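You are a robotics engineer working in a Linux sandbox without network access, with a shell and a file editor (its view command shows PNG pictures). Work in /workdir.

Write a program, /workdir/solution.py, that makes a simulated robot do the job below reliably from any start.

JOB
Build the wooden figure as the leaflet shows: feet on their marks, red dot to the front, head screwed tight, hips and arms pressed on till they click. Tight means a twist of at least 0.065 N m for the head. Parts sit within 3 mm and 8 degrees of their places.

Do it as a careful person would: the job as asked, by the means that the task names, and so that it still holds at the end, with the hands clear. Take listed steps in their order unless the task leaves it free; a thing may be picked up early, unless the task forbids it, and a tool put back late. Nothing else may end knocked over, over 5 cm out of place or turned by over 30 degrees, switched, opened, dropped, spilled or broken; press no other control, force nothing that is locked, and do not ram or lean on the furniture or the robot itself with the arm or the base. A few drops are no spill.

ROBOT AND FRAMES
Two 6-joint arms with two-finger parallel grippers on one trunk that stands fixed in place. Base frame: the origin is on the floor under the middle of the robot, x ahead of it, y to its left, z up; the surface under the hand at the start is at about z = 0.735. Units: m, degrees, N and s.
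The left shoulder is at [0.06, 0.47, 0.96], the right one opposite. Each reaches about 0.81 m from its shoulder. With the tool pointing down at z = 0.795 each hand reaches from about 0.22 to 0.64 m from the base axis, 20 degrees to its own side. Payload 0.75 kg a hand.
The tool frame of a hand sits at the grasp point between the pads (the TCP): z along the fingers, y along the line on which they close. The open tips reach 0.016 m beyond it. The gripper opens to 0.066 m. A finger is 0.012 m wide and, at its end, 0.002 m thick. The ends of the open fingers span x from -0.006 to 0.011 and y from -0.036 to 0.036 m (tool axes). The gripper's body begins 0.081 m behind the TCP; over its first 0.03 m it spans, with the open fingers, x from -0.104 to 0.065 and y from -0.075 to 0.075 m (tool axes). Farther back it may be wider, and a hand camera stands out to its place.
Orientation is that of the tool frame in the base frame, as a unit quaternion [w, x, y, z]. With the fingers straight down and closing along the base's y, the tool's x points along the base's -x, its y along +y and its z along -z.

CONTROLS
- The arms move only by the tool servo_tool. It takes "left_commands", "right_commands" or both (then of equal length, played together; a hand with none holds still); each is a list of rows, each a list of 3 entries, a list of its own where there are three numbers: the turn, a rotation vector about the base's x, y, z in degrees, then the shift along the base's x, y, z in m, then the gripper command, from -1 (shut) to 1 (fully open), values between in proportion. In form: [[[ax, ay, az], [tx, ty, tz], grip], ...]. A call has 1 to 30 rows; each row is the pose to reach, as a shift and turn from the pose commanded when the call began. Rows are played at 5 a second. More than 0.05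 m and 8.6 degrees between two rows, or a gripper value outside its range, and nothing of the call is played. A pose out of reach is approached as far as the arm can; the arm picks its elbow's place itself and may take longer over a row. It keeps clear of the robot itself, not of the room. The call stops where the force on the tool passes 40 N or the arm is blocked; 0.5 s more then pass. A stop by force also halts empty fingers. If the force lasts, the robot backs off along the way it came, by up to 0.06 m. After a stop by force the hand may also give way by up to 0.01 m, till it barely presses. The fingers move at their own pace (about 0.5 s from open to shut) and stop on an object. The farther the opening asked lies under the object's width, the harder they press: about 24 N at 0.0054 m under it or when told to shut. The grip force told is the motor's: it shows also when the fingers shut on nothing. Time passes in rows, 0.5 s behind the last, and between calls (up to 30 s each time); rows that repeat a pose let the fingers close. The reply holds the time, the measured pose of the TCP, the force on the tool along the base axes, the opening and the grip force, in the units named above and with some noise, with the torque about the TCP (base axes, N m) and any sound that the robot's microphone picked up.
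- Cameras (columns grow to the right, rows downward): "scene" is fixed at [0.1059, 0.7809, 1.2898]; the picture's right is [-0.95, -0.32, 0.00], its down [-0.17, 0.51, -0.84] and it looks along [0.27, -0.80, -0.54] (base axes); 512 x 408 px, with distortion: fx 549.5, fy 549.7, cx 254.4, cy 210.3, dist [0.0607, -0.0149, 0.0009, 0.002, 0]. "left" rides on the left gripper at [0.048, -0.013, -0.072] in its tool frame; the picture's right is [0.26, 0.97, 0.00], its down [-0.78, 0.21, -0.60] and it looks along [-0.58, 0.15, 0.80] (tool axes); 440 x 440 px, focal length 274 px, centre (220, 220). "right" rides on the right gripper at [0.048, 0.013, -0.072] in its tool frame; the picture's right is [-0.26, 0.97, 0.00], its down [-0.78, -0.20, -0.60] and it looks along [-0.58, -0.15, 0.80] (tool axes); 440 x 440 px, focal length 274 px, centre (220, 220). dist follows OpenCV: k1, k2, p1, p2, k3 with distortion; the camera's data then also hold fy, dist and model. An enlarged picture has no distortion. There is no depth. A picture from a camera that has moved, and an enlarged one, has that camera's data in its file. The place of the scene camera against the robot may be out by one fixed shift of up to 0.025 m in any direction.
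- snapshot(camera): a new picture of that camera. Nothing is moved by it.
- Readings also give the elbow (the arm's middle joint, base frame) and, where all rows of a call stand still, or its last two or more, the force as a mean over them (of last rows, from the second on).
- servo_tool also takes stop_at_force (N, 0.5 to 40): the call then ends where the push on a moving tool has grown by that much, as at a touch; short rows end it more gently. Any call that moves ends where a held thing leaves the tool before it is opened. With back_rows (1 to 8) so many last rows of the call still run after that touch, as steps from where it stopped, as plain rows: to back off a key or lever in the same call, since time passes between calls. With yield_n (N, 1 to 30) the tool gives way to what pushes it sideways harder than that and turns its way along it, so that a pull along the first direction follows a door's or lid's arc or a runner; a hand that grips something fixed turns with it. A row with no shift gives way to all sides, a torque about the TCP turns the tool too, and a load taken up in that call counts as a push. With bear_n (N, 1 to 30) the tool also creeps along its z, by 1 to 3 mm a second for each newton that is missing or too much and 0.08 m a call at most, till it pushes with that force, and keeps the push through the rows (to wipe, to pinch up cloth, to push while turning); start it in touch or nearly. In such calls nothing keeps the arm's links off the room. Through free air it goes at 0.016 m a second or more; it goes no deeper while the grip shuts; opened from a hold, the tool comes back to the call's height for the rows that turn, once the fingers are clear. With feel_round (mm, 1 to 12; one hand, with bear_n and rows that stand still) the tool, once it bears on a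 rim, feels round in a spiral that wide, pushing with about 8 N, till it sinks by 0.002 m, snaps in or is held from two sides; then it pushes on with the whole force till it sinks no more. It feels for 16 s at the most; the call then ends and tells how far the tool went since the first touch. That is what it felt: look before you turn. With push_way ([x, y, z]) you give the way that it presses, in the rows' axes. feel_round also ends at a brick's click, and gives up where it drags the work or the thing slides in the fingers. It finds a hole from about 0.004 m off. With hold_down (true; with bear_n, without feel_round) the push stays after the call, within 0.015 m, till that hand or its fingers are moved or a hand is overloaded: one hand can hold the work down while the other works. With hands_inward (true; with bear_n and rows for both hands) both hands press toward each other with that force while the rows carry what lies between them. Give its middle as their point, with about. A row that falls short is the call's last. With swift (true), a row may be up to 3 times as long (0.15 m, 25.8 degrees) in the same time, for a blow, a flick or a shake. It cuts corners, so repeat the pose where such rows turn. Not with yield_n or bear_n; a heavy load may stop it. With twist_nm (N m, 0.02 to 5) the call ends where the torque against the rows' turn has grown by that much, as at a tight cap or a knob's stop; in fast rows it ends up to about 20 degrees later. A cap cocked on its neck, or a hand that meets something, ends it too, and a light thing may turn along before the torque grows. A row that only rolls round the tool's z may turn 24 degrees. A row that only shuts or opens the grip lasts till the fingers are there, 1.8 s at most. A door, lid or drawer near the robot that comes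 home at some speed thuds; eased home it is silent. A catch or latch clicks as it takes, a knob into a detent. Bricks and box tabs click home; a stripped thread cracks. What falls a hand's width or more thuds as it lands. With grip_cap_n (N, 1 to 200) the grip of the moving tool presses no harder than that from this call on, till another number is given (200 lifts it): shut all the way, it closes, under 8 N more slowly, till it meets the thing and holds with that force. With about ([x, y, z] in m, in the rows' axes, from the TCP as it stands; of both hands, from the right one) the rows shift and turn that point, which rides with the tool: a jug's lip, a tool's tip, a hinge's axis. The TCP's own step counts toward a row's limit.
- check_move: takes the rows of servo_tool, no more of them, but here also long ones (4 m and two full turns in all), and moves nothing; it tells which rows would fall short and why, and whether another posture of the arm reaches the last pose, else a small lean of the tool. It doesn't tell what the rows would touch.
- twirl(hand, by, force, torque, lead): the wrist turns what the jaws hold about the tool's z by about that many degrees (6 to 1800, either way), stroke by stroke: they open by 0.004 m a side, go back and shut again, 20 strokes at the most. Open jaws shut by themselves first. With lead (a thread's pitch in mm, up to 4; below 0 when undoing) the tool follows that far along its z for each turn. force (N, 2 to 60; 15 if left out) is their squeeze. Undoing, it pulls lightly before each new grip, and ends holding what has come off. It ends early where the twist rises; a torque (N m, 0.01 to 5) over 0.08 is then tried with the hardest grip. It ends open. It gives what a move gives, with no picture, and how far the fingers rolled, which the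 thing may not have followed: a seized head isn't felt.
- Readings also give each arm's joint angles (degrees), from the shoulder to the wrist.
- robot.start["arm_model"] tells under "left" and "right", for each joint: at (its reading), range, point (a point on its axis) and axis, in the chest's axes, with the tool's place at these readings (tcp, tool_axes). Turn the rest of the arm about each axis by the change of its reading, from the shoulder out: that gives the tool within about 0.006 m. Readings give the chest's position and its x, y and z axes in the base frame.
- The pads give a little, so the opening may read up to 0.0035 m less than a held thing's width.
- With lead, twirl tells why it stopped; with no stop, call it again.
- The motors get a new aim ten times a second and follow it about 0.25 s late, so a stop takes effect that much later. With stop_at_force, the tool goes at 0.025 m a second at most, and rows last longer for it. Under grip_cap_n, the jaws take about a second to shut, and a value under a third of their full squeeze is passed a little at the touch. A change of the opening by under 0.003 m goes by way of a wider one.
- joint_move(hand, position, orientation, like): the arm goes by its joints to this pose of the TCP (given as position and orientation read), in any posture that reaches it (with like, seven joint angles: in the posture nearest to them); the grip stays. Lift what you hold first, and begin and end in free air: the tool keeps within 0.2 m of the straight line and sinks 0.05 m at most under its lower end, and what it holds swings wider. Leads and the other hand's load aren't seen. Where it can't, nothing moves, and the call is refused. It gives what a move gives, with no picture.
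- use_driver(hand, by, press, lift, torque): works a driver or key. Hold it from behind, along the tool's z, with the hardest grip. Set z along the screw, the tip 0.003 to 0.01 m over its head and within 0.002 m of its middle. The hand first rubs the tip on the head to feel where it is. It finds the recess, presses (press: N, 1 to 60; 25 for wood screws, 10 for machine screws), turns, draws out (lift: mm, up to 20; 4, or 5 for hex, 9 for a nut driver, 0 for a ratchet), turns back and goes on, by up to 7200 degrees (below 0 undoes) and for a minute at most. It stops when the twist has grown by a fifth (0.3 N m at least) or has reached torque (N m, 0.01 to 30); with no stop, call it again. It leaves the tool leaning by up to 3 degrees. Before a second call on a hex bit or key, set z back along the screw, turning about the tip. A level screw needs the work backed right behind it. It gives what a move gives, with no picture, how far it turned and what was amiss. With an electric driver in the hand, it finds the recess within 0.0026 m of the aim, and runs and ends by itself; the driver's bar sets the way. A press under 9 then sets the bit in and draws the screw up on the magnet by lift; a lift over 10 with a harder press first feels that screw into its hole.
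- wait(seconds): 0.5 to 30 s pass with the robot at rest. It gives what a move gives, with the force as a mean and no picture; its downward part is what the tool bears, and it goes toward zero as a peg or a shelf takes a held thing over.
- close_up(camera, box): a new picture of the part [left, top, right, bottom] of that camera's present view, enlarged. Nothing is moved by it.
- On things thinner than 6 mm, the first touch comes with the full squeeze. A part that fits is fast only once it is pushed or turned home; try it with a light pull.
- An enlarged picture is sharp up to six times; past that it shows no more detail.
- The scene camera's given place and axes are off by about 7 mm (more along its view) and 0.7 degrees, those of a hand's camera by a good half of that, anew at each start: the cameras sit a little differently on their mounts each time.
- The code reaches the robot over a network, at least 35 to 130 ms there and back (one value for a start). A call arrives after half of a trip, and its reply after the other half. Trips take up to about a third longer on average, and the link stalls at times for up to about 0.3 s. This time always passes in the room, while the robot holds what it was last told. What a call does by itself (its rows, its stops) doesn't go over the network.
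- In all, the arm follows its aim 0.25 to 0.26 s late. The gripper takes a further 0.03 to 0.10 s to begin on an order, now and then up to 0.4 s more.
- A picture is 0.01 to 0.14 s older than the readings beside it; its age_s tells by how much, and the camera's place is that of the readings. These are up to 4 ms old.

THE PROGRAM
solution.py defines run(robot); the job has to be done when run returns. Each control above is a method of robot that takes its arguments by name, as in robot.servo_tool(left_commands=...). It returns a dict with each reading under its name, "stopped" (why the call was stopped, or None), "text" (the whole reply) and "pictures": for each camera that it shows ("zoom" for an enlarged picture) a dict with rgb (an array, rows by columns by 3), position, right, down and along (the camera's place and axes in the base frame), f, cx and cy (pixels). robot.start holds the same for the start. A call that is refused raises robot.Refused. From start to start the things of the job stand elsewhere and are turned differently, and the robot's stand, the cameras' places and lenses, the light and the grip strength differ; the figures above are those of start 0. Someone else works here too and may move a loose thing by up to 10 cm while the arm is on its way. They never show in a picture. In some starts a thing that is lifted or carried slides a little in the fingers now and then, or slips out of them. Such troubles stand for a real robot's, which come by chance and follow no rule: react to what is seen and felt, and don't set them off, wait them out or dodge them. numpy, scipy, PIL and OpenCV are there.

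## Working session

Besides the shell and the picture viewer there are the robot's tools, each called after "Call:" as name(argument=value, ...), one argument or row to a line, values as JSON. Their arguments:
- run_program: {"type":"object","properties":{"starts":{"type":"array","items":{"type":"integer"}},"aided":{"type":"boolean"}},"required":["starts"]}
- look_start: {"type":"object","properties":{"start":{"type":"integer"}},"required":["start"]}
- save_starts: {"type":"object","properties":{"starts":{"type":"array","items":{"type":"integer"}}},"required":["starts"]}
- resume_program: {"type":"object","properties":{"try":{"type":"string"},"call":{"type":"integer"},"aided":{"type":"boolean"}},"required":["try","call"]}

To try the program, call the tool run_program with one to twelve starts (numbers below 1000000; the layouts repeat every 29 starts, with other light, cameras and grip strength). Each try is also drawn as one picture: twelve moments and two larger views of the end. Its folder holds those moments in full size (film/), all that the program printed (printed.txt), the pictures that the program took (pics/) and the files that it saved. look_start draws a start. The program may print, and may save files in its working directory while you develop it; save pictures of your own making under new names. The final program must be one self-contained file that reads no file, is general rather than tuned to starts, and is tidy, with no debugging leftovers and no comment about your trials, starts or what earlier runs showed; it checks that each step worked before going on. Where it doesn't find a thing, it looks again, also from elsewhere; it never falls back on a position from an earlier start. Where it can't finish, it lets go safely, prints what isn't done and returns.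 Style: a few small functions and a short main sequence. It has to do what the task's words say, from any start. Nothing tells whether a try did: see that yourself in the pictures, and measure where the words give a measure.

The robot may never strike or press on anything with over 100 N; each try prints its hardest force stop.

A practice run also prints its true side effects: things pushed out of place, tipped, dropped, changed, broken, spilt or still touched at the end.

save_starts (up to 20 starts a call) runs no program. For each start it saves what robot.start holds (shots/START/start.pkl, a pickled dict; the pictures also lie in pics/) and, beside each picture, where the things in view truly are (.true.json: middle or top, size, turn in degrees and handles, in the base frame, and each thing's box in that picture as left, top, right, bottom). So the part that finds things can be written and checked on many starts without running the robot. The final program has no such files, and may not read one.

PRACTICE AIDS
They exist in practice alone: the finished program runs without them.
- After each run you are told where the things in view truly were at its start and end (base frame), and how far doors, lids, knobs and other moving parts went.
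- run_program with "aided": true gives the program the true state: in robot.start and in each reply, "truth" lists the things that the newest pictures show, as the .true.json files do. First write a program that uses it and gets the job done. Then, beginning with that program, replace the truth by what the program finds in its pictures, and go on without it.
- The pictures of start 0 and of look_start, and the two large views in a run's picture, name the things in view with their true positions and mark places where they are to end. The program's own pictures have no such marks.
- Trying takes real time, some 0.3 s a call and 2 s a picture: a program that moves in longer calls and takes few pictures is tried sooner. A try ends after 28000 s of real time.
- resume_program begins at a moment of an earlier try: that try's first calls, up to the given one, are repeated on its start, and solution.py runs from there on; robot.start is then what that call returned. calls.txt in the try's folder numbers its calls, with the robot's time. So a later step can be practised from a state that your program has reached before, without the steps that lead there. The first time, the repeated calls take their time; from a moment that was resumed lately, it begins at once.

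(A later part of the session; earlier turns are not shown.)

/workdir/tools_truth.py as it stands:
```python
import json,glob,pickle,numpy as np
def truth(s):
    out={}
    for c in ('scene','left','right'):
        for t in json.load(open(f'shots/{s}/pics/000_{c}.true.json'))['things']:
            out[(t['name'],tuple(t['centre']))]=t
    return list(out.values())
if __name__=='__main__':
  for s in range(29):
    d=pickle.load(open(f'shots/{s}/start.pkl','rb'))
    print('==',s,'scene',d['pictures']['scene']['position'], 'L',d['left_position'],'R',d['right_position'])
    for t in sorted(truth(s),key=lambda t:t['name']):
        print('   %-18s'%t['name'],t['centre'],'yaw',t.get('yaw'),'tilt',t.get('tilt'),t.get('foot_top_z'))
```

```bash
cd /workdir; cat > tmp/t1.py <<'E'
import sys; sys.path.insert(0,'/workdir')
from tools_truth import *
import collections
by=collections.defaultdict(list)
for s in range(29):
    d=pickle.load(open(f'shots/{s}/start.pkl','rb'))
    for t in truth(s): by[t['name']].append((s,t))
for n,l in by.items():
    c=np.array([t['centre'] for s,t in l])
    print(n,len(l),'x',c[:,0].min(),c[:,0].max(),'y',c[:,1].min(),c[:,1].max())
    if 'tilt' in l[0][1]:
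        cc=collections.defaultdict(list)
        for s,t in l: cc[(t['tilt'],t['centre'][2])].append(s)
        for k in sorted(cc): print('     tilt,z',k,cc[k])
print([ (s,t['yaw'],t['centre'][:2]) for s,t in by['figure base']])
print([ (s,t['yaw']) for s,t in by['waving arm']])
print([ (s,t['yaw']) for s,t in by['hanging arm']])
print([ (s,t['yaw'],t['centre'][:2]) for s,t in by['leaflet']])
for s in range(29):
    d=pickle.load(open(f'shots/{s}/start.pkl','rb'));p=d['pictures']['scene']
    print(s,p['position'],p['f'],p['rgb'].shape,d['pictures']['left']['f'],d['pictures']['left']['rgb'].shape)
E
python3 tmp/t1.py
```

```text
figure base 29 x 0.276 0.542 y -0.027 0.138
     tilt,z (0, 0.807) [0, 1, 2, 3, 4, 5, 6, 7, 8, 9, 10, 11, 12, 13, 14, 15, 16, 17, 18, 19, 20, 21, 22, 23, 24, 25, 26, 27, 28]
shin with foot 58 x 0.244 0.613 y -0.151 0.376
     tilt,z (0, 0.763) [0, 0, 1, 1, 2, 4, 5, 5, 6, 7, 8, 9, 9, 10, 11, 11, 12, 12, 13, 14, 14, 15, 15, 16, 16, 17, 18, 18, 20, 20, 21, 21, 22, 22, 23, 23, 24, 24, 25, 25, 26, 26, 27, 27, 28, 28]
     tilt,z (0, 0.775) [2, 3, 7, 8, 10, 13, 17]
     tilt,z (87, 0.754) [6]
     tilt,z (88, 0.743) [3, 4, 19, 19]
thigh 58 x 0.211 0.643 y -0.086 0.373
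     tilt,z (0, 0.763) [0, 0, 1, 2, 2, 3, 3, 4, 4, 5, 5, 6, 6, 7, 7, 8, 8, 9, 9, 10, 10, 11, 11, 12, 12, 13, 14, 14, 15, 16, 16, 17, 17, 18, 19, 19, 20, 20, 21, 21, 22, 22, 23, 23, 24, 24, 25, 26, 26, 27, 27, 28]
     tilt,z (0, 0.775) [13, 15, 18, 25, 28]
     tilt,z (84, 0.744) [1]
waist ball 29 x 0.201 0.662 y -0.303 0.212
     tilt,z (0, 0.742) [0, 1, 2, 4, 5, 7, 8, 10, 11, 12, 13, 14, 15, 16, 18, 20, 21, 22, 23, 24, 25, 27, 28]
     tilt,z (0, 0.754) [6, 9, 17, 19, 26]
     tilt,z (180, 0.742) [3]
chest piece 29 x 0.269 0.584 y -0.25 0.136
     tilt,z (0, 0.756) [0, 2, 4, 6, 7, 9, 10, 13, 14, 17, 19, 20, 21, 24]
     tilt,z (0, 0.768) [1, 3, 8, 15, 16, 18, 22, 23, 25, 26, 27, 28]
     tilt,z (81, 0.748) [5, 11, 12]
neck 28 x 0.254 0.58 y -0.293 0.157
     tilt,z (0, 0.74) [0, 1, 2, 4, 5, 6, 9, 10, 12, 13, 14, 15, 16, 17, 18, 19, 20, 21, 22, 23, 24, 25, 26, 28]
     tilt,z (0, 0.752) [7, 8, 11, 27]
hips with spine 29 x 0.304 0.638 y -0.242 0.121
     tilt,z (0, 0.786) [1, 3, 6, 7, 8, 9, 11, 15, 17, 19, 20, 22, 23, 25, 26, 28]
     tilt,z (0, 0.798) [2, 4, 10, 13, 14, 16, 21, 24, 27]
     tilt,z (17, 0.791) [5]
     tilt,z (47, 0.781) [18]
     tilt,z (58, 0.774) [0]
     tilt,z (98, 0.744) [12]
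head 29 x 0.337 0.529 y -0.264 -0.061
     tilt,z (0, 0.752) [6]
     tilt,z (0, 0.764) [0, 1, 2, 3, 4, 5, 7, 8, 9, 10, 11, 12, 13, 14, 15, 16, 17, 18, 19, 20, 21, 22, 23, 24, 25, 26, 27, 28]
hanging arm 29 x 0.25 0.53 y 0.114 0.311
     tilt,z (90, 0.742) [0, 1, 2, 3, 4, 5, 6, 7, 8, 9, 10, 11, 12, 13, 14, 15, 16, 17, 18, 19, 20, 21, 22, 23, 24, 25, 26, 27, 28]
waving arm 28 x 0.247 0.427 y -0.206 -0.009
     tilt,z (89, 0.742) [0, 1, 2, 3, 4, 5, 6, 7, 8, 9, 10, 11, 12, 13, 14, 15, 16, 17, 18, 19, 20, 21, 22, 23, 24, 25, 26, 27]
trunk parts board 29 x 0.405 0.568 y -0.2 -0.037
     tilt,z (0, 0.749) [0, 1, 2, 3, 4, 5, 6, 7, 8, 9, 10, 11, 12, 13, 14, 15, 16, 17, 18, 19, 20, 21, 22, 23, 24, 25, 26, 27, 28]
leg parts board 29 x 0.395 0.633 y 0.053 0.298
     tilt,z (0, 0.751) [0, 1, 2, 3, 4, 5, 6, 7, 8, 9, 10, 11, 12, 13, 14, 15, 16, 17, 18, 19, 20, 21, 22, 23, 24, 25, 26, 27, 28]
leaflet 23 x 0.639 0.743 y -0.243 0.127
     tilt,z (0, 0.868) [0, 1, 2, 3, 4, 5, 6, 7, 8, 9, 10, 12, 14, 16, 18, 20, 21, 22, 24, 25, 26, 27, 28]
yellow t-shirt 25 x 0.402 0.552 y 0.369 0.519
[(0, -83.0, [0.326, 0.131]), (1, -90.0, [0.361, 0.087]), (2, -88.0, [0.422, 0.091]), (3, -89.0, [0.34, 0.122]), (4, 88.0, [0.501, 0.085]), (5, -87.0, [0.328, 0.137]), (6, -90.0, [0.385, 0.085]), (7, -88.0, [0.413, 0.067]), (8, -84.0, [0.393, 0.034]), (9, -171.0, [0.404, 0.033]), (10, -177.0, [0.276, 0.129]), (11, -90.0, [0.385, 0.035]), (12, -93.0, [0.372, 0.081]), (13, 174.0, [0.542, 0.074]), (14, -100.0, [0.399, 0.029]), (15, 5.0, [0.433, -0.027]), (16, -95.0, [0.433, 0.138]), (17, 5.0, [0.358, 0.009]), (18, -169.0, [0.469, 0.085]), (19, -90.0, [0.385, -0.015]), (20, -87.0, [0.384, 0.08]), (21, -135.0, [0.474, 0.0]), (22, -85.0, [0.373, 0.081]), (23, -88.0, [0.38, -0.018]), (24, -174.0, [0.31, -0.02]), (25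, -1.0, [0.361, 0.029]), (26, -84.0, [0.381, 0.089]), (27, -178.0, [0.473, 0.089]), (28, -87.0, [0.365, -0.027])]
[(0, -138.0), (1, -96.0), (2, -113.0), (3, -121.0), (4, -132.0), (5, -139.0), (6, -140.0), (7, -135.0), (8, -157.0), (9, -130.0), (10, -151.0), (11, -113.0), (12, -120.0), (13, -126.0), (14, -110.0), (15, -127.0), (16, -129.0), (17, -124.0), (18, -117.0), (19, -122.0), (20, -145.0), (21, -156.0), (22, -149.0), (23, -115.0), (24, -123.0), (25, -113.0), (26, -93.0), (27, -125.0)]
[(0, -175.0), (1, -158.0), (2, -159.0), (3, -157.0), (4, -173.0), (5, -164.0), (6, 175.0), (7, -169.0), (8, -160.0), (9, -162.0), (10, -122.0), (11, -167.0), (12, -180.0), (13, -173.0), (14, -142.0), (15, -171.0), (16, -173.0), (17, -148.0), (18, 171.0), (19, -155.0), (20, 180.0), (21, 131.0), (22, -166.0), (23, 167.0), (24, 176.0), (25, -151.0), (26, -158.0), (27, 174.0), (28, -171.0)]
[(0, -90.0, [0.642, 0.127]), (1, -86.0, [0.679, 0.087]), (2, -90.0, [0.673, 0.032]), (3, -90.0, [0.642, 0.109]), (4, -89.0, [0.689, 0.047]), (5, -89.0, [0.643, 0.095]), (6, -90.0, [0.689, 0.045]), (7, -91.0, [0.683, 0.075]), (8, -90.0, [0.689, -0.005]), (9, -89.0, [0.692, -0.016]), (10, -90.0, [0.639, 0.095]), (12, -90.0, [0.696, 0.116]), (14, -88.0, [0.691, -0.008]), (16, -88.0, [0.743, 0.087]), (18, -90.0, [0.679, 0.021]), (20, -92.0, [0.685, 0.036]), (21, -135.0, [0.66, -0.243]), (22, -90.0, [0.69, 0.066]), (24, -92.0, [0.694, -0.059]), (25, -90.0, [0.7, -0.005]), (26, -93.0, [0.677, 0.071]), (27, -88.0, [0.683, 0.041]), (28, -90.0, [0.689, -0.055])]
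0 [0.1059 0.7809 1.2898] 549.5 (408, 512, 3) 273.9 (440, 440, 3)
1 [ 0.1758 -0.5909  1.3095] 552.8 (408, 512, 3) 273.9 (440, 440, 3)
2 [-0.078  -0.4281  1.3495] 542.4 (408, 512, 3) 273.9 (440, 440, 3)
3 [-0.6955 -1.1538  2.0986] 552.8 (408, 512, 3) 273.9 (440, 440, 3)
4 [0.2093 0.2071 1.6831] 483.8 (408, 512, 3) 273.9 (440, 440, 3)
5 [-0.1618 -0.3821  1.2995] 474.4 (408, 512, 3) 273.9 (440, 440, 3)
6 [0.1515 0.7323 1.1267] 552.8 (408, 512, 3) 273.9 (440, 440, 3)
7 [-0.143  -0.3526  1.4223] 552.8 (408, 512, 3) 273.9 (440, 440, 3)
8 [0.1573 0.5815 1.4203] 496.7 (408, 512, 3) 273.9 (440, 440, 3)
9 [ 0.147  -0.0961  1.6509] 508.1 (408, 512, 3) 273.9 (440, 440, 3)
10 [-0.0192  0.1562  1.6106] 499.5 (408, 512, 3) 273.9 (440, 440, 3)
11 [-0.0046 -0.5131  1.7934] 552.8 (408, 512, 3) 273.9 (440, 440, 3)
12 [0.2056 0.6565 1.4675] 535.3 (408, 512, 3) 273.9 (440, 440, 3)
13 [0.2586 0.6475 1.3965] 469.2 (408, 512, 3) 273.9 (440, 440, 3)
14 [ 0.1304 -0.598   1.3429] 509.2 (408, 512, 3) 273.9 (440, 440, 3)
15 [0.2331 0.6317 1.3099] 552.7 (408, 512, 3) 273.9 (440, 440, 3)
16 [0.1779 0.7843 1.3392] 552.8 (408, 512, 3) 273.9 (440, 440, 3)
17 [-0.0158 -0.871   1.4994] 552.8 (408, 512, 3) 273.9 (440, 440, 3)
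18 [-0.2963 -1.1463  1.3967] 552.8 (408, 512, 3) 273.9 (440, 440, 3)
19 [0.1417 0.6545 1.1502] 524.6 (408, 512, 3) 273.9 (440, 440, 3)
20 [-0.2363  0.8583  2.0723] 552.8 (408, 512, 3) 273.9 (440, 440, 3)
21 [0.5796 0.6458 1.4446] 552.8 (408, 512, 3) 273.9 (440, 440, 3)
22 [0.2223 0.6019 1.4156] 458.6 (408, 512, 3) 273.9 (440, 440, 3)
23 [0.1808 0.5553 1.2702] 468.6 (408, 512, 3) 273.9 (440, 440, 3)
24 [-0.1318 -0.4736  1.3404] 552.8 (408, 512, 3) 273.9 (440, 440, 3)
25 [0.2235 0.6015 1.3841] 534.1 (408, 512, 3) 273.9 (440, 440, 3)
26 [0.1618 0.6899 1.4368] 541.6 (408, 512, 3) 273.9 (440, 440, 3)
27 [ 0.2157 -0.5284  1.3907] 523.3 (408, 512, 3) 273.9 (440, 440, 3)
28 [-0.2067 -0.8812  2.0306] 552.8 (408, 512, 3) 273.9 (440, 440, 3)
```

View /workdir/tmp/sc0.png

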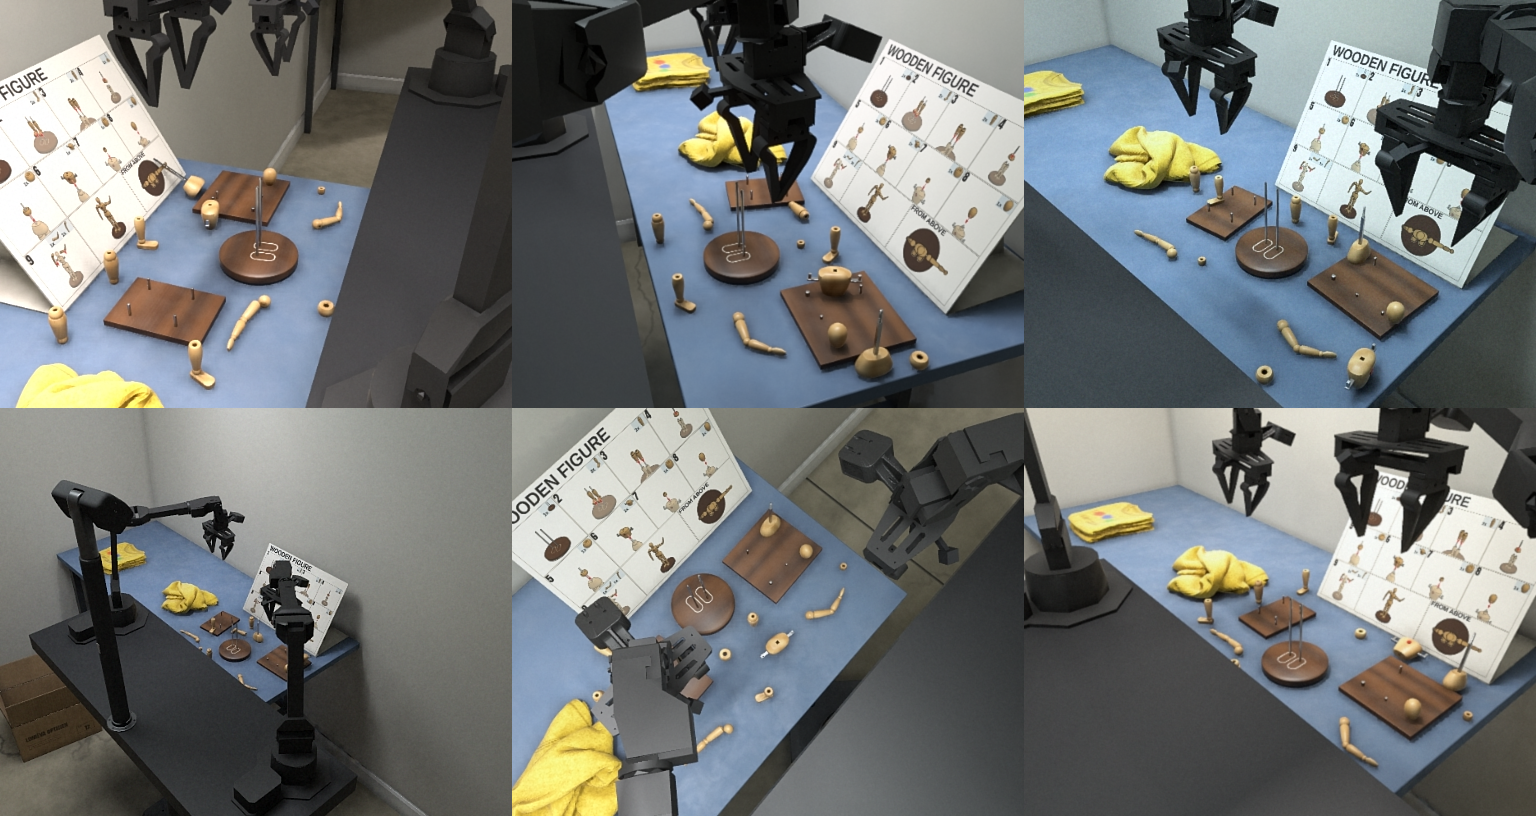

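View /workdir/tmp/sc6.png

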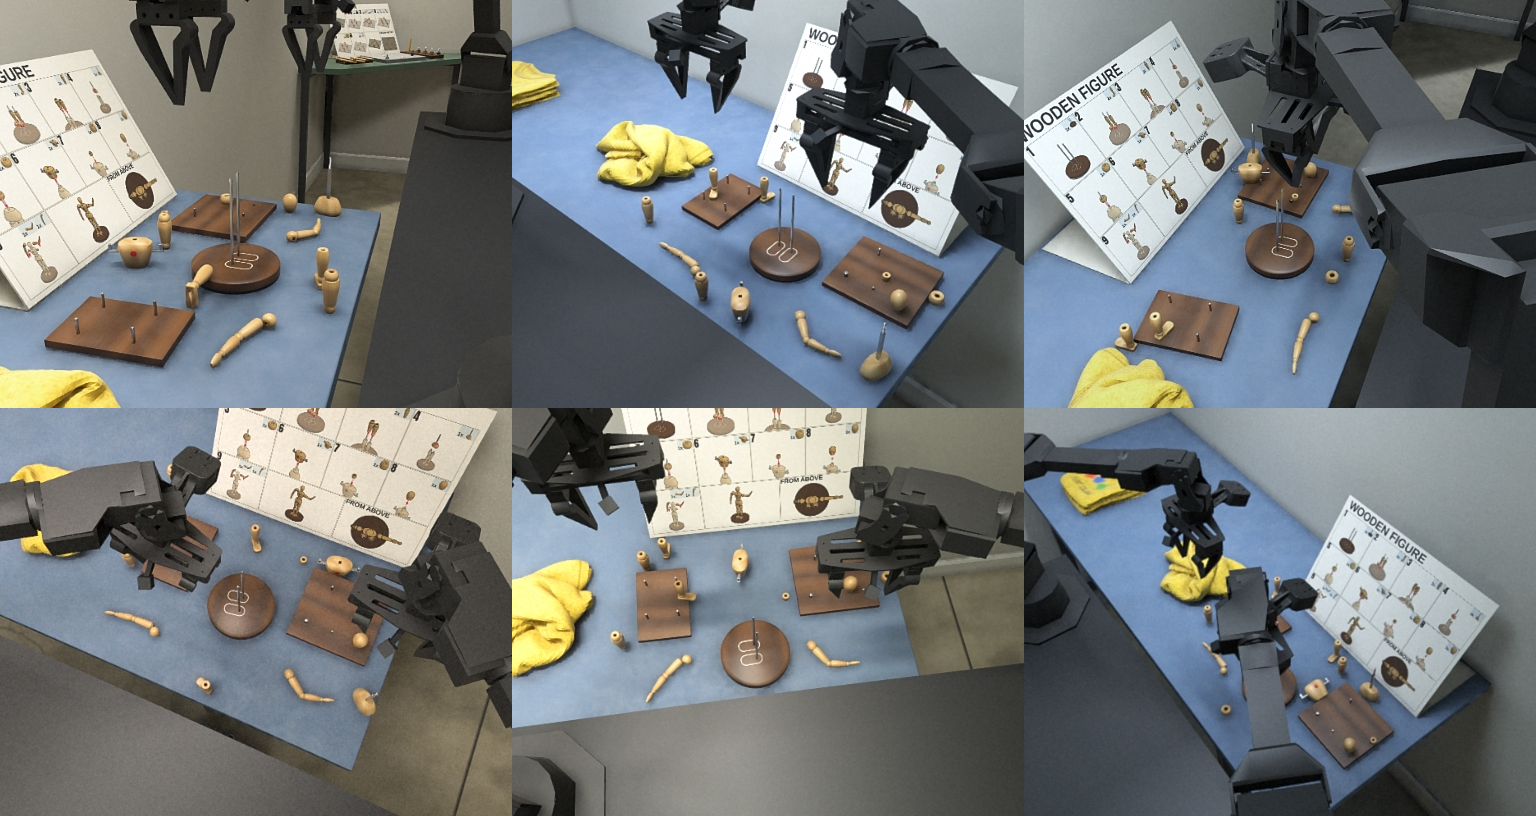

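```bash
cd /workdir; cat > solution.py <<'E'
import numpy as np
def run(robot):
    print([a for a in dir(robot) if not a.startswith('_')])
    r=robot.close_up(camera='scene',box=[300,30,512,320])
    print(r['text']); print({k:(v if k!='rgb' else v.shape) for k,v in r['pictures']['zoom'].items()})
    for box in ([330,60,430,160],[400,80,512,180],[310,130,410,230],[390,170,500,290],[180,170,290,290],[290,250,400,390],[200,290,290,370],[130,190,220,320]):
        r=robot.close_up(camera='scene',box=box)
        print(box,{k:(v if k!='rgb' else v.shape) for k,v in r['pictures']['zoom'].items()})
    r=robot.snapshot(camera='left')
    print(r['text'])
    r=robot.close_up(camera='left',box=[0,0,440,440])
    print({k:(v if k!='rgb' else v.shape) for k,v in r['pictures']['zoom'].items()})
    r=robot.close_up(camera='left',box=[100,100,200,150])
    print({k:(v if k!='rgb' else v.shape) for k,v in r['pictures']['zoom'].items()})
    r=robot.servo_tool(left_commands=[[[0,0,0],[0,0,0.01],1]])
    print(r['text'], list(r.keys()), list(r['pictures'].keys()))
E
```

```text
(no output)
```

Call:
run_program(
  starts=[1],
  aided=true,
)

```text
start 1: the program ran to its end; ended at 2 s after 13 calls; force stops 0; side effects: none; picture: runs/004_start1/film.png
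truly, at the start (base frame, m): figure base middle [0.361, 0.087, 0.807], turned -90.0 degrees; shin with foot middle [0.25, 0.01, 0.763], turned 39.0 degrees; thigh middle [0.498, 0.183, 0.744], turned -170.0 degrees; shin with foot middle [0.5, 0.044, 0.763], turned -58.0 degrees; thigh middle [0.244, 0.182, 0.763], turned 180.0 degrees; waist ball middle [0.515, -0.192, 0.742], turned 179.0 degrees; chest piece middle [0.463, -0.043, 0.768], turned 157.0 degrees; neck middle [0.465, 0.09, 0.74], turned -36.0 degrees; hips with spine middle [0.456, -0.18, 0.786], turned 180.0 degrees; head middle [0.424, -0.137, 0.764], turned -90.0 degrees; hanging arm middle [0.325, 0.236, 0.742], turned -158.0 degrees; waving arm middle [0.333, -0.082, 0.742], turned -96.0 degrees; leg parts board middle [0.46, 0.266, 0.751], turned -99.0 degrees; trunk parts board middle [0.46, -0.087, 0.749], turned -90.0 degrees; leaflet middle [0.679, 0.087, 0.868], turned -86.0 degrees; yellow t-shirt middle [0.452, 0.469, 0.761], its own corners (two of the hem, then the upper outer ends) [[0.47, 0.461, 0.736], [0.436, 0.519, 0.736], [0.414, 0.556, 0.74], [0.519, 0.396, 0.736]], the middle of its top edge [0.452, 0.584, 0.736], 24% lying open
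truly, at the end (base frame, m): figure base middle [0.361, 0.087, 0.807], turned -90.0 degrees; shin with foot middle [0.25, 0.01, 0.763], turned 39.0 degrees; thigh middle [0.498, 0.183, 0.744], turned -170.0 degrees; shin with foot middle [0.5, 0.044, 0.763], turned -58.0 degrees; thigh middle [0.244, 0.182, 0.763], turned 180.0 degrees; waist ball middle [0.515, -0.192, 0.742], turned 179.0 degrees; chest piece middle [0.463, -0.043, 0.768], turned 157.0 degrees; neck middle [0.465, 0.09, 0.74], turned -36.0 degrees; hips with spine middle [0.456, -0.18, 0.786], turned 180.0 degrees; head middle [0.424, -0.137, 0.764], turned -90.0 degrees; hanging arm middle [0.325, 0.236, 0.742], turned -158.0 degrees; waving arm middle [0.333, -0.082, 0.742], turned -96.0 degrees; trunk parts board middle [0.46, -0.087, 0.749], turned -90.0 degrees; leg parts board middle [0.46, 0.266, 0.751], turned -99.0 degrees; leaflet middle [0.679, 0.087, 0.868], turned -86.0 degrees; yellow t-shirt middle [0.452, 0.469, 0.761], its own corners (two of the hem, then the upper outer ends) [[0.47, 0.461, 0.736], [0.436, 0.519, 0.736], [0.414, 0.556, 0.74], [0.519, 0.396, 0.736]], the middle of its top edge [0.452, 0.584, 0.736], 24% lying open
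9388, -0.3444,  0.    ]), 'down': array([-0.1962, -0.5347, -0.822 ]), 'along': array([ 0.2831,  0.7717, -0.5695]), 'f': 1630.5, 'cx': -9.4, 'cy': -116.3, 'age_s': 0.065, 'rgb': (410, 512, 3)}
[200, 290, 290, 370] {'position': array([ 0.1758, -0.5909,  1.3095]), 'right': array([ 0.9388, -0.3444,  0.    ]), 'down': array([-0.1962, -0.5347, -0.822 ]), 'along': array([ 0.2831,  0.7717, -0.5695]), 'f': 2858.7, 'cx': 304.7, 'cy': -411.4, 'age_s': 0.071, 'rgb': (410, 512, 3)}
[130, 190, 220, 320] {'position': array([ 0.1758, -0.5909,  1.3095]), 'right': array([ 0.9388, -0.3444,  0.    ]), 'down': array([-0.1962, -0.5347, -0.822 ]), 'along': array([ 0.2831,  0.7717, -0.5695]), 'f': 1746.6, 'cx': 506.3, 'cy': 64.0, 'age_s': 0.077, 'rgb': (410, 512, 3)}
taken
{'position': array([0.318 , 0.1892, 1.1167]), 'right': array([-0.2538,  0.9672,  0.0114]), 'down': array([0.7836, 0.1986, 0.5886]), 'along': array([ 0.5671,  0.1583, -0.8083]), 'f': 273.9, 'cx': 220.0, 'cy': 220.0, 'age_s': 0.047, 'rgb': (440, 440, 3)}
{'position': array([0.318 , 0.1892, 1.1167]), 'right': array([-0.2538,  0.9672,  0.0114]), 'down': array([0.7836, 0.1987, 0.5886]), 'along': array([ 0.5671,  0.1583, -0.8083]), 'f': 1205.1, 'cx': 528.0, 'cy': 638.0, 'age_s': 0.02, 'rgb': (440, 440, 3)}
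time_s: 2.4
left_position: [0.3648, 0.2027, 1.0514]
left_orientation: [-0.007, 0.001, 1.0, 0.006]
left_contact_force: [-3.5, 3.2, -3.0]
left_moment: [-0.07, -0.18, 0.02]
left_grip_width: 0.066
left_gripper_force: 0.0
left_joint angles: [41.2, 9.7, 0.0, 79.3, 0.1, 92.1, 41.0]
left_elbow: [0.1421, 0.3981, 1.246]
right_position: [0.3208, -0.1455, 1.0333]
right_orientation: [-0.004, -0.002, 1.0, -0.006]
right_contact_force: [-0.1, -1.1, 0.7]
right_moment: [0.01, 0.07, -0.01]
right_grip_width: 0.066
right_gripper_force: 0.0
right_joint angles: [51.2, 11.8, 0.0, 79.8, 0.0, 89.3, 51.0]
right_elbow: [0.1351, -0.3769, 1.2418]
left joints allow a turn about the tool's z of: [210.0, -130.0]
chest position: [-0.0002, 0.0, 0.96]
chest axes: [[1.0, 0.0, 0.0], [0.0, 1.0, 0.0], [0.0, 0.0, 1.0]] ['stopped', 'text', 'time_s', 'left_position', 'left_orientation', 'left_contact_force', 'left_moment', 'left_grip_width', 'left_gripper_force', 'left_joint angles', 'left_elbow', 'right_position', 'right_orientation', 'right_contact_force', 'right_moment', 'right_grip_width', 'right_gripper_force', 'right_joint angles', 'right_elbow', "left joints allow a turn about the tool's z of", 'chest position', 'chest axes', 'truth', 'pictures'] []
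```

```bash
cd /workdir; ls runs/004_start1 runs/004_start1/pics; cat runs/004_start1/calls.txt; head -c 1500 runs/004_start1/printed.txt
cat > montage.py <<'E'
import sys
from PIL import Image
def montage(files,out,cols=3,scale=1.0):
    ims=[Image.open(f).convert('RGB') for f in files]
    if scale!=1: ims=[i.resize((int(i.width*scale),int(i.height*scale)),Image.LANCZOS) for i in ims]
    w=max(i.width for i in ims);h=max(i.height for i in ims)
    cols=min(cols,len(ims))
    im=Image.new('RGB',(w*cols,h*((len(ims)+cols-1)//cols)))
    for k,i in enumerate(ims): im.paste(i,((k%cols)*w,(k//cols)*h))
    im.save(out)
if __name__=='__main__':
    montage(sys.argv[4:],sys.argv[1],int(sys.argv[2]),float(sys.argv[3]))
E
python3 montage.py tmp/m.png 3 1 $(ls runs/004_start1/pics/*zoom*.png | head -9)
```

```text
runs/004_start1:
calls.txt
film
film.png
pics
printed.txt
solution.py

runs/004_start1/pics:
000_left.json
000_left.png
000_right.json
000_right.png
000_scene.json
000_scene.png
001_zoom.json
001_zoom.png
002_zoom.json
002_zoom.png
003_zoom.json
003_zoom.png
004_zoom.json
004_zoom.png
005_zoom.json
005_zoom.png
006_zoom.json
006_zoom.png
007_zoom.json
007_zoom.png
008_zoom.json
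008_zoom.png
009_zoom.json
009_zoom.png
010_left.json
010_left.png
011_zoom.json
011_zoom.png
012_zoom.json
012_zoom.png
1 0.1 s close_up
2 0.2 s close_up
3 0.4 s close_up
4 0.5 s close_up
5 0.6 s close_up
6 0.8 s close_up
7 0.9 s close_up
8 1.0 s close_up
9 1.2 s close_up
10 1.3 s snapshot
11 1.4 s close_up
12 1.6 s close_up
13 2.4 s servo_tool
['Refused', 'start']
1.42 times; it has an f, cx and cy of its own
{'position': array([ 0.1758, -0.5909,  1.3095]), 'right': array([ 0.9388, -0.3444,  0.    ]), 'down': array([-0.1962, -0.5347, -0.822 ]), 'along': array([ 0.2831,  0.7717, -0.5695]), 'f': 785.0, 'cx': 140.5, 'cy': 254.3, 'age_s': 0.068, 'rgb': (410, 512, 3)}
[330, 60, 430, 160] {'position': array([ 0.1758, -0.5909,  1.3095]), 'right': array([ 0.9388, -0.3444,  0.    ]), 'down': array([-0.1962, -0.5347, -0.822 ]), 'along': array([ 0.2831,  0.7717, -0.5695]), 'f': 2274.3, 'cx': -257.0, 'cy': 614.9, 'age_s': 0.064, 'rgb': (410, 512, 3)}
[400, 80, 512, 180] {'position': array([ 0.1758, -0.5909,  1.3095]), 'right': array([ 0.9388, -0.3444,  0.    ]), 'down': array([-0.1962, -0.5347, -0.822 ]), 'along': array([ 0.2831,  0.7717, -0.5695]), 'f': 2279.9, 'cx': -565.1, 'cy': 533.3, 'age_s': 0.07, 'rgb': (410, 512, 3)}
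[310, 130, 410, 230] {'position': array([ 0.1758, -0.5909,  1.3095]), 'right': array([ 0.9388, -0.3444,  0.    ]), 'down': array([-0.1962, -0.5347, -0.822 ]), 'along': array([ 0.2831,  0.7717, -0.5695]), 'f': 2268.7, 'cx': -175.0, 'cy': 328.6, 'age_s': 0.066, 'rgb': (410, 512, 3)}
[390, 170, 500, 290] {'position': array([ 0.1758, -0.5909,  1.3095]), 'right': array([ 0.9388, -0.3444,  0.    ]), 'down': array([-0.1962, -0.5347, -0.822 ]), 'along': array([ 0.2831,  0.7717, -0.5695]), 'f': 1898.6, 'cx': -386.5, 'cy': 137.7, 'age_s': 0.062, 'rgb': (410, 512, 3)}
[180, 170, 290, 290] {'position': array([ 0.1758,
```

View /workdir/tmp/m.png

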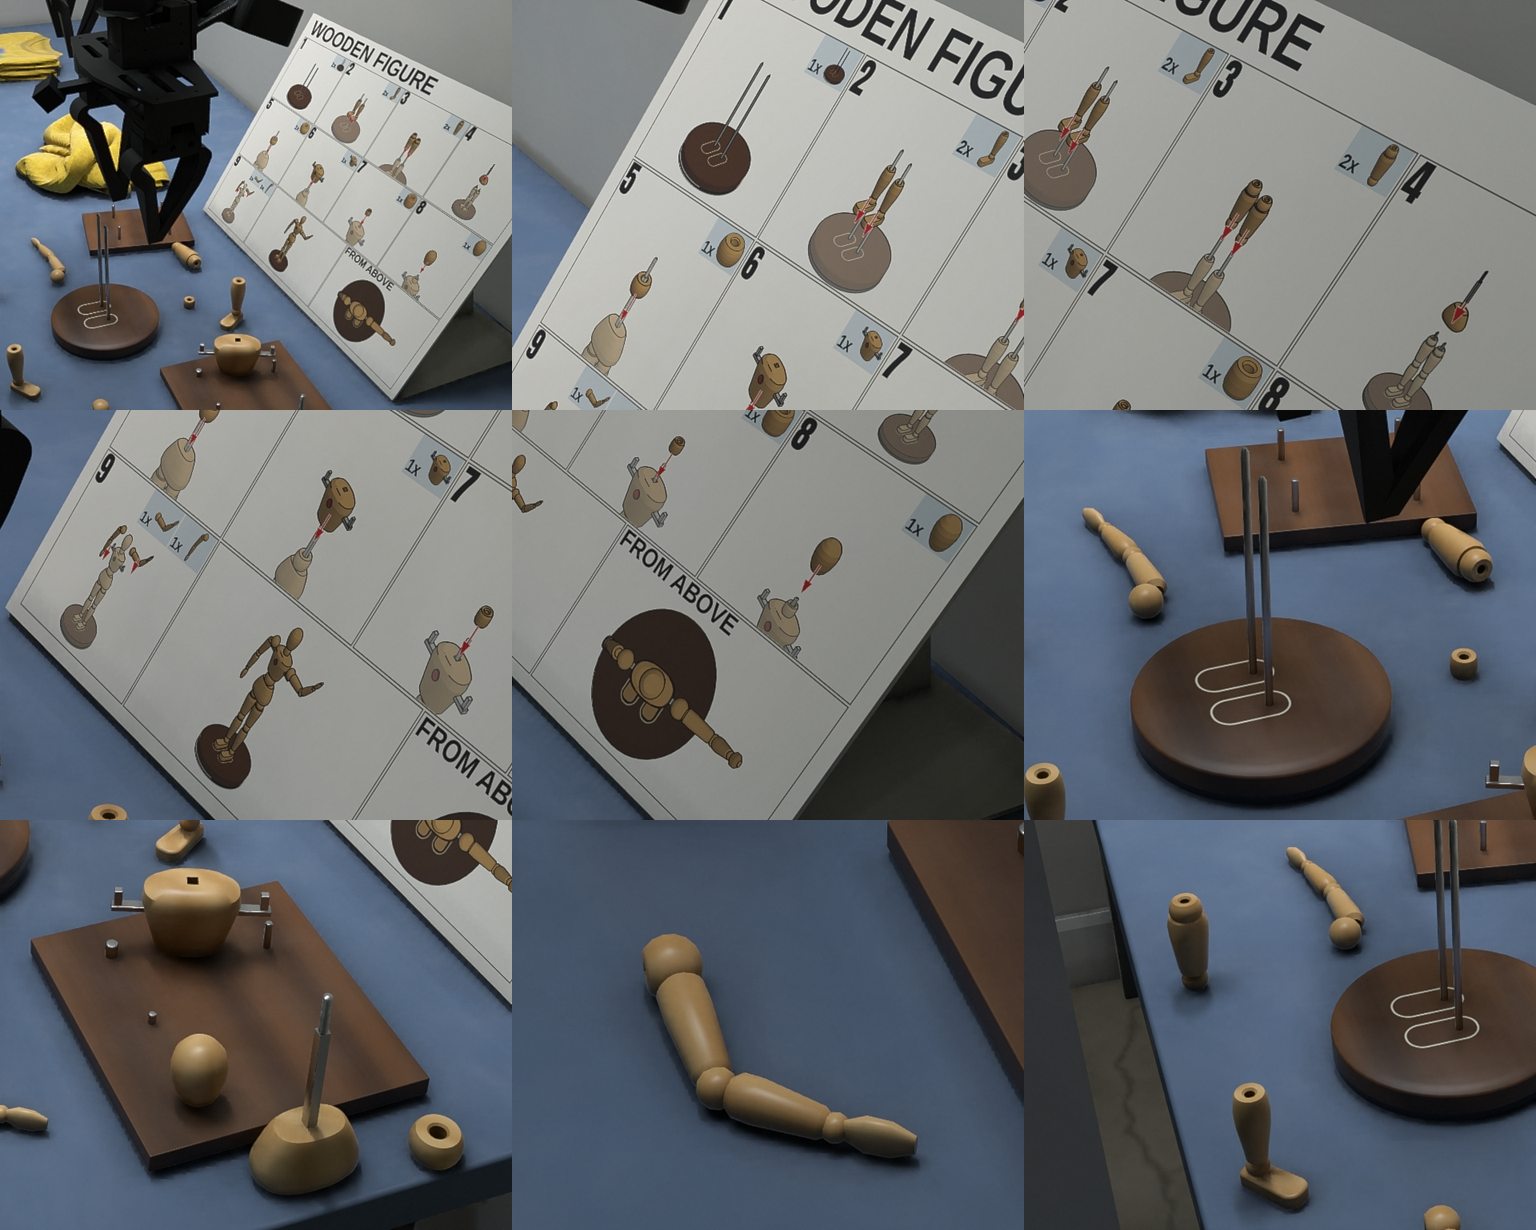

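View /workdir/runs/004_start1/film.png

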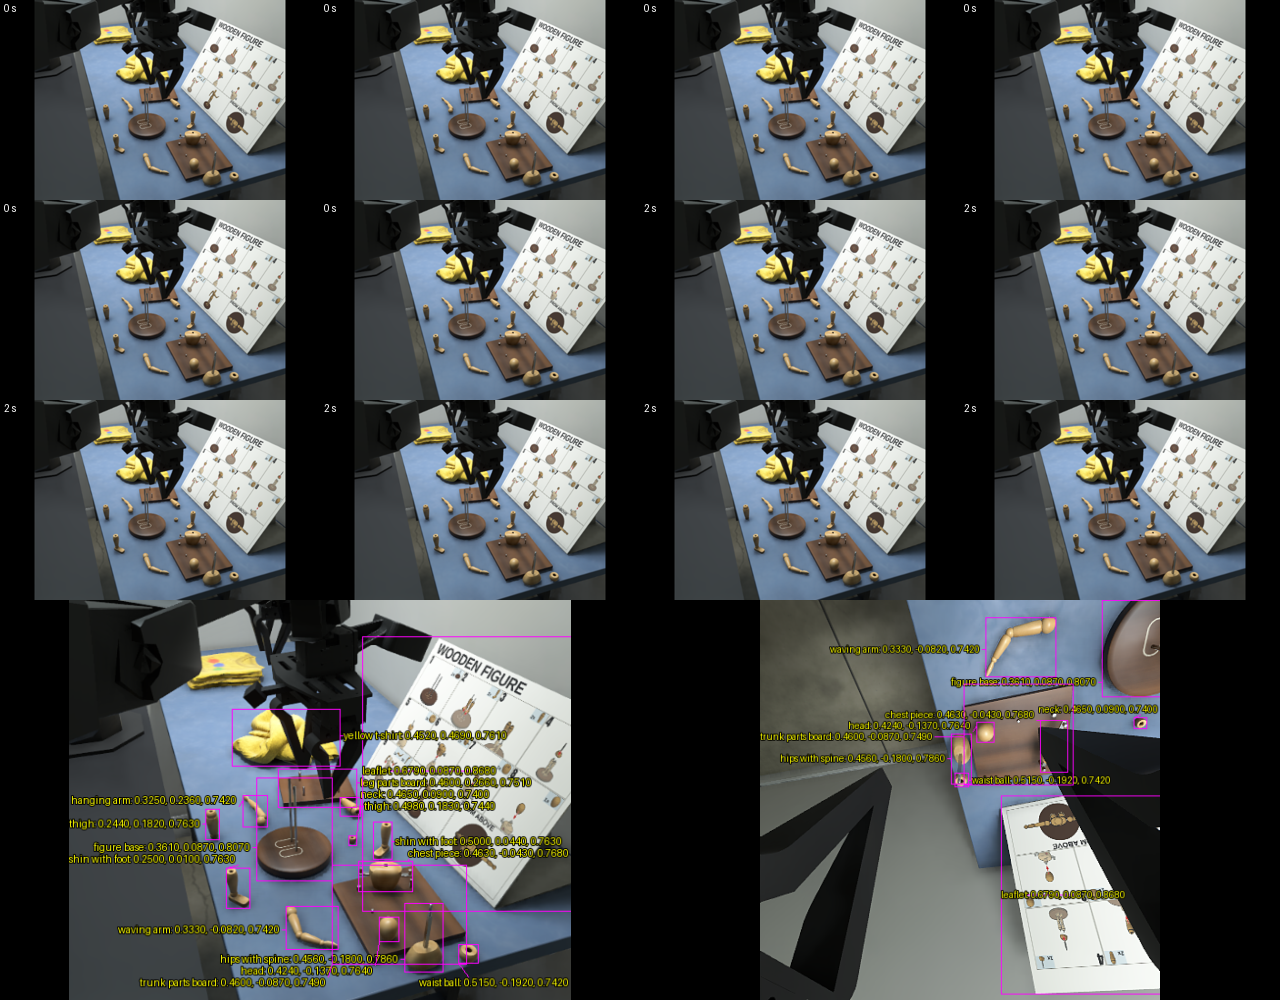

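```bash
cd /workdir; python3 montage.py tmp/m.png 4 0.8 $(for s in 12 13 14 15 16 17 18 19 20 21 22 23 24 25 26 27; do echo shots/$s/pics/000_scene.png; done); ls runs/004_start1/film; python3 -c "
from PIL import Image;import glob
for f in sorted(glob.glob('runs/004_start1/film/*'))[-3:]: print(f,Image.open(f).size)"
```

```text
00_0s.png
01_0s.png
02_0s.png
03_0s.png
04_0s.png
05_0s.png
06_2s.png
07_2s.png
08_2s.png
09_2s.png
10_2s.png
11_2s.png
runs/004_start1/film/09_2s.png (640, 400)
runs/004_start1/film/10_2s.png (640, 400)
runs/004_start1/film/11_2s.png (640, 400)
```

View /workdir/tmp/m.png

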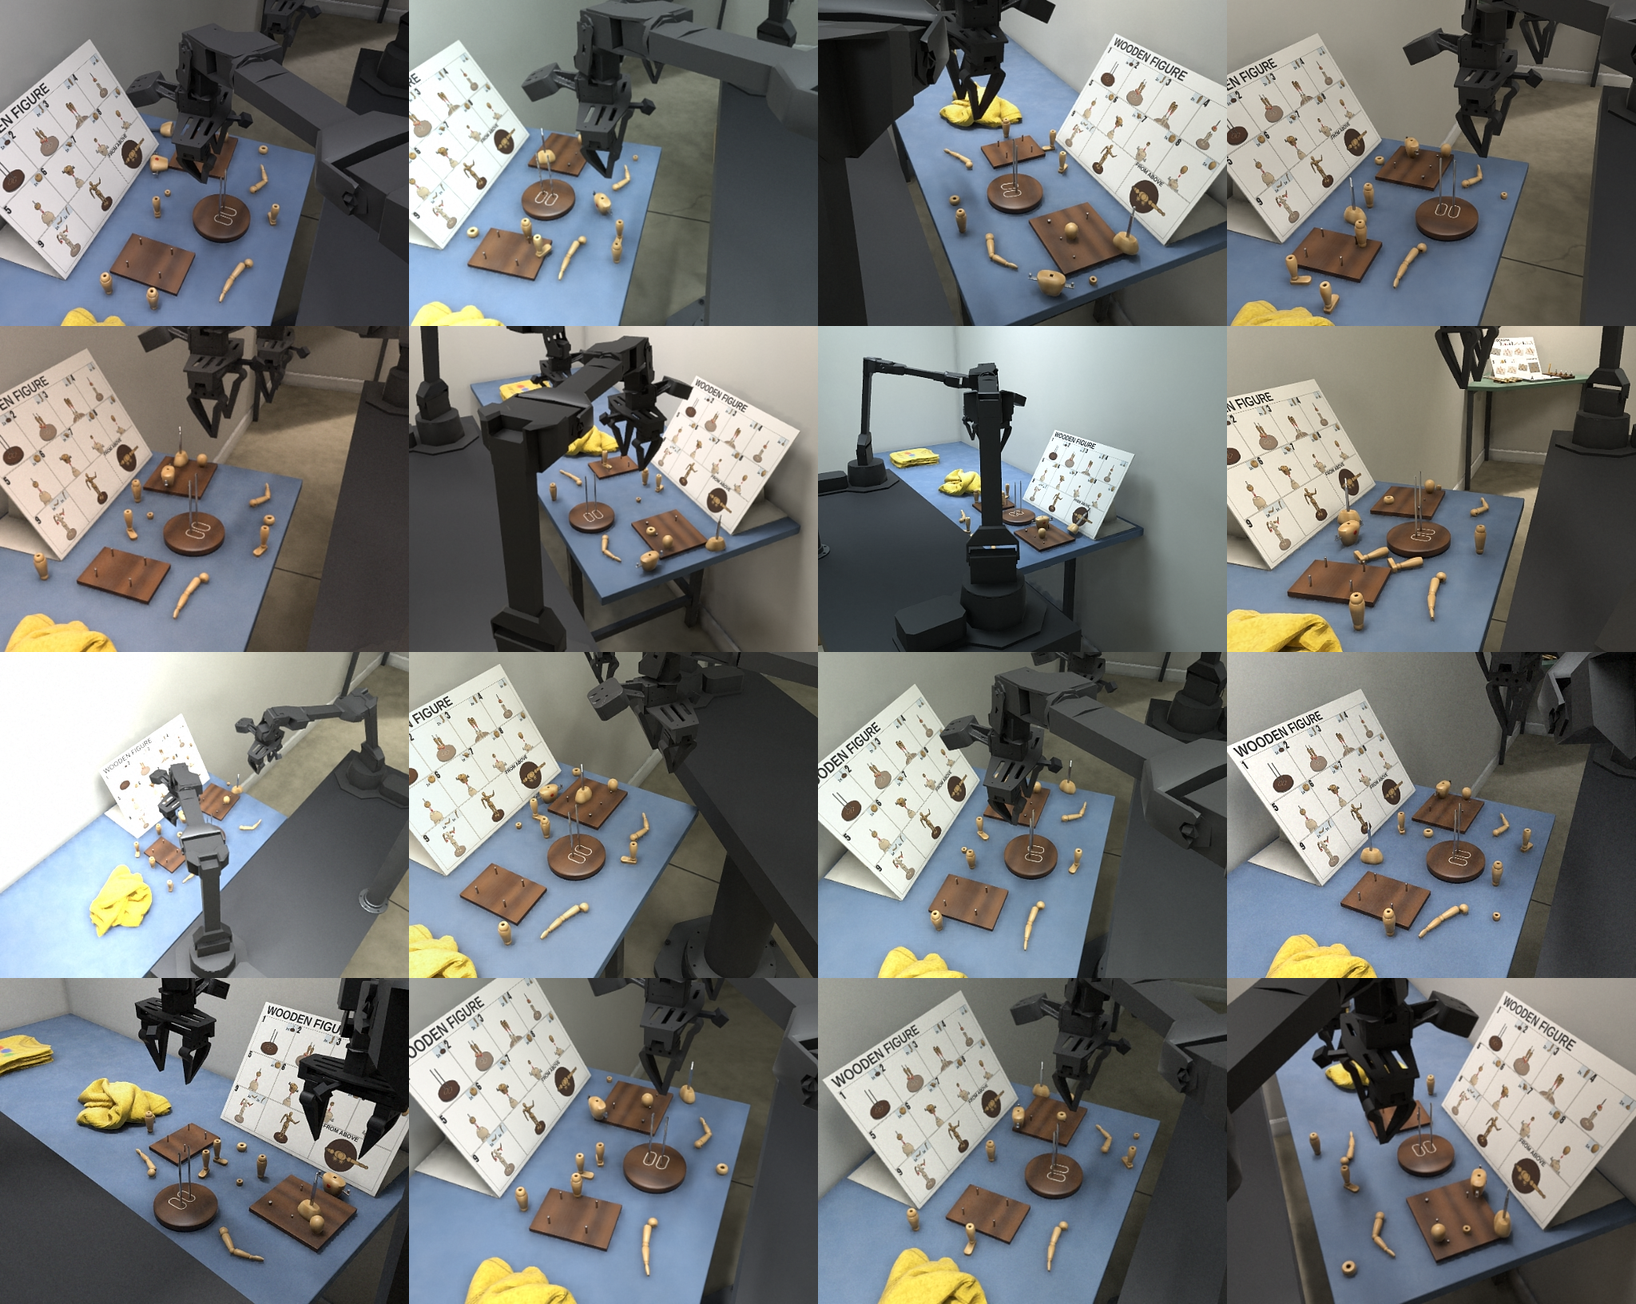

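```bash
cd /workdir; python3 montage.py tmp/m.png 8 0.45 $(for s in $(seq 0 19); do echo shots/$s/pics/000_left.png shots/$s/pics/000_right.png; done)
cat > kin.py <<'E'
import numpy as np
from scipy.spatial.transform import Rotation as Rot
def rot(v): return Rot.from_rotvec(v).as_matrix()
def fk_model(m,q):
    q=np.radians(np.array(q)-np.array(m['at']))
    R=np.eye(3);t=np.zeros(3)
    for i in range(7):
        a=np.array(m['axis'][i]);p=np.array(m['point'][i])
        Ri=rot(a*q[i]); t=t+R@(p-Ri@p); R=R@Ri
    return R@np.array(m['tool_axes']).T, R@np.array(m['tcp'])+t
E
python3 - <<'E'
import pickle,numpy as np
from kin import *
np.set_printoptions(precision=4,suppress=True)
for s in (0,1,20):
  d=pickle.load(open(f'shots/{s}/start.pkl','rb'))
  for h in ('left','right'):
    m=d['arm_model'][h]
    R,t=fk_model(m,[0]*7); print(s,h,t,R.ravel())
    Rq=Rot.from_quat(np.roll(d[h+'_orientation'],-1)).as_matrix(); p=d['pictures'][h]
    Rt=np.array(m['tool_axes']).T
    print('   tool R diff',np.degrees(Rot.from_matrix(Rq.T@Rt).as_rotvec()),'cam in tool',Rt.T@(p['position']-np.array(d[h+'_position'])),Rt.T@p['right'],Rt.T@p['down'],Rt.T@p['along'])
    P=np.array(m['point']);print('   ',np.linalg.norm(np.diff(np.vstack([P,m['tcp']]),axis=0),axis=1))
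E
```

```text
0 left [0.1195 0.47   0.7998] [ 1.      0.001  -0.0008 -0.0009  1.      0.      0.0008 -0.0001  1.    ]
   tool R diff [-0.0116 -0.      0.02  ] cam in tool [ 0.0476 -0.0131 -0.0725] [0.2552 0.9669 0.0008] [-0.7759  0.2054 -0.5966] [-0.5769  0.1517  0.8026]
    [0.048  0.     0.3058 0.2    0.1    0.1047 0.095 ]
0 right [ 0.1194 -0.47    0.7998] [ 1.     -0.0009 -0.0007  0.001   1.     -0.0001  0.0008  0.      1.    ]
   tool R diff [ 0.0373 -0.0055  0.0117] cam in tool [ 0.0481  0.0128 -0.0726] [-0.2563  0.9666  0.0011] [-0.7757 -0.2051 -0.5967] [-0.5765 -0.1538  0.8024]
    [0.0481 0.     0.3058 0.2    0.1    0.1047 0.095 ]
1 left [0.1194 0.47   0.7998] [ 1.      0.001  -0.0011 -0.001   1.      0.0001  0.001  -0.      1.    ]
   tool R diff [-0.0654 -0.031  -0.0893] cam in tool [ 0.0482 -0.0124 -0.0726] [0.2559 0.9668 0.0003] [-0.7764  0.2057 -0.5957] [-0.576   0.1523  0.8032]
    [0.048  0.     0.3058 0.2001 0.1    0.1047 0.095 ]
1 right [ 0.1195 -0.4701  0.7997] [ 1.     -0.0008 -0.0006  0.0008  1.     -0.      0.0007  0.      1.    ]
   tool R diff [-0.0174  0.069   0.0368] cam in tool [ 0.0484  0.013  -0.0726] [-0.2558  0.9667  0.0007] [-0.7766 -0.2051 -0.5957] [-0.5757 -0.1528  0.8033]
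    [0.0481 0.     0.3058 0.2    0.1    0.1047 0.095 ]
20 left [0.1194 0.47   0.7997] [ 1.      0.0008 -0.0008 -0.0008  1.     -0.0001  0.0009  0.      1.    ]
   tool R diff [-0.0854  0.0693 -0.0832] cam in tool [ 0.0487 -0.0127 -0.0728] [ 0.255   0.967  -0.0001] [-0.7762  0.2046 -0.5963] [-0.5765  0.1522  0.8028]
    [0.048  0.     0.3058 0.2    0.1    0.1047 0.095 ]
20 right [ 0.1195 -0.47    0.7998] [ 1.     -0.0008 -0.0008  0.0008  1.      0.0001  0.0008 -0.      1.    ]
   tool R diff [ 0.0286  0.0716 -0.0175] cam in tool [ 0.0482  0.0128 -0.0729] [-0.2568  0.9664  0.0005] [-0.776  -0.206  -0.5961] [-0.576  -0.1534  0.803 ]
    [0.0481 0.     0.3059 0.2    0.1    0.1047 0.095 ]
```

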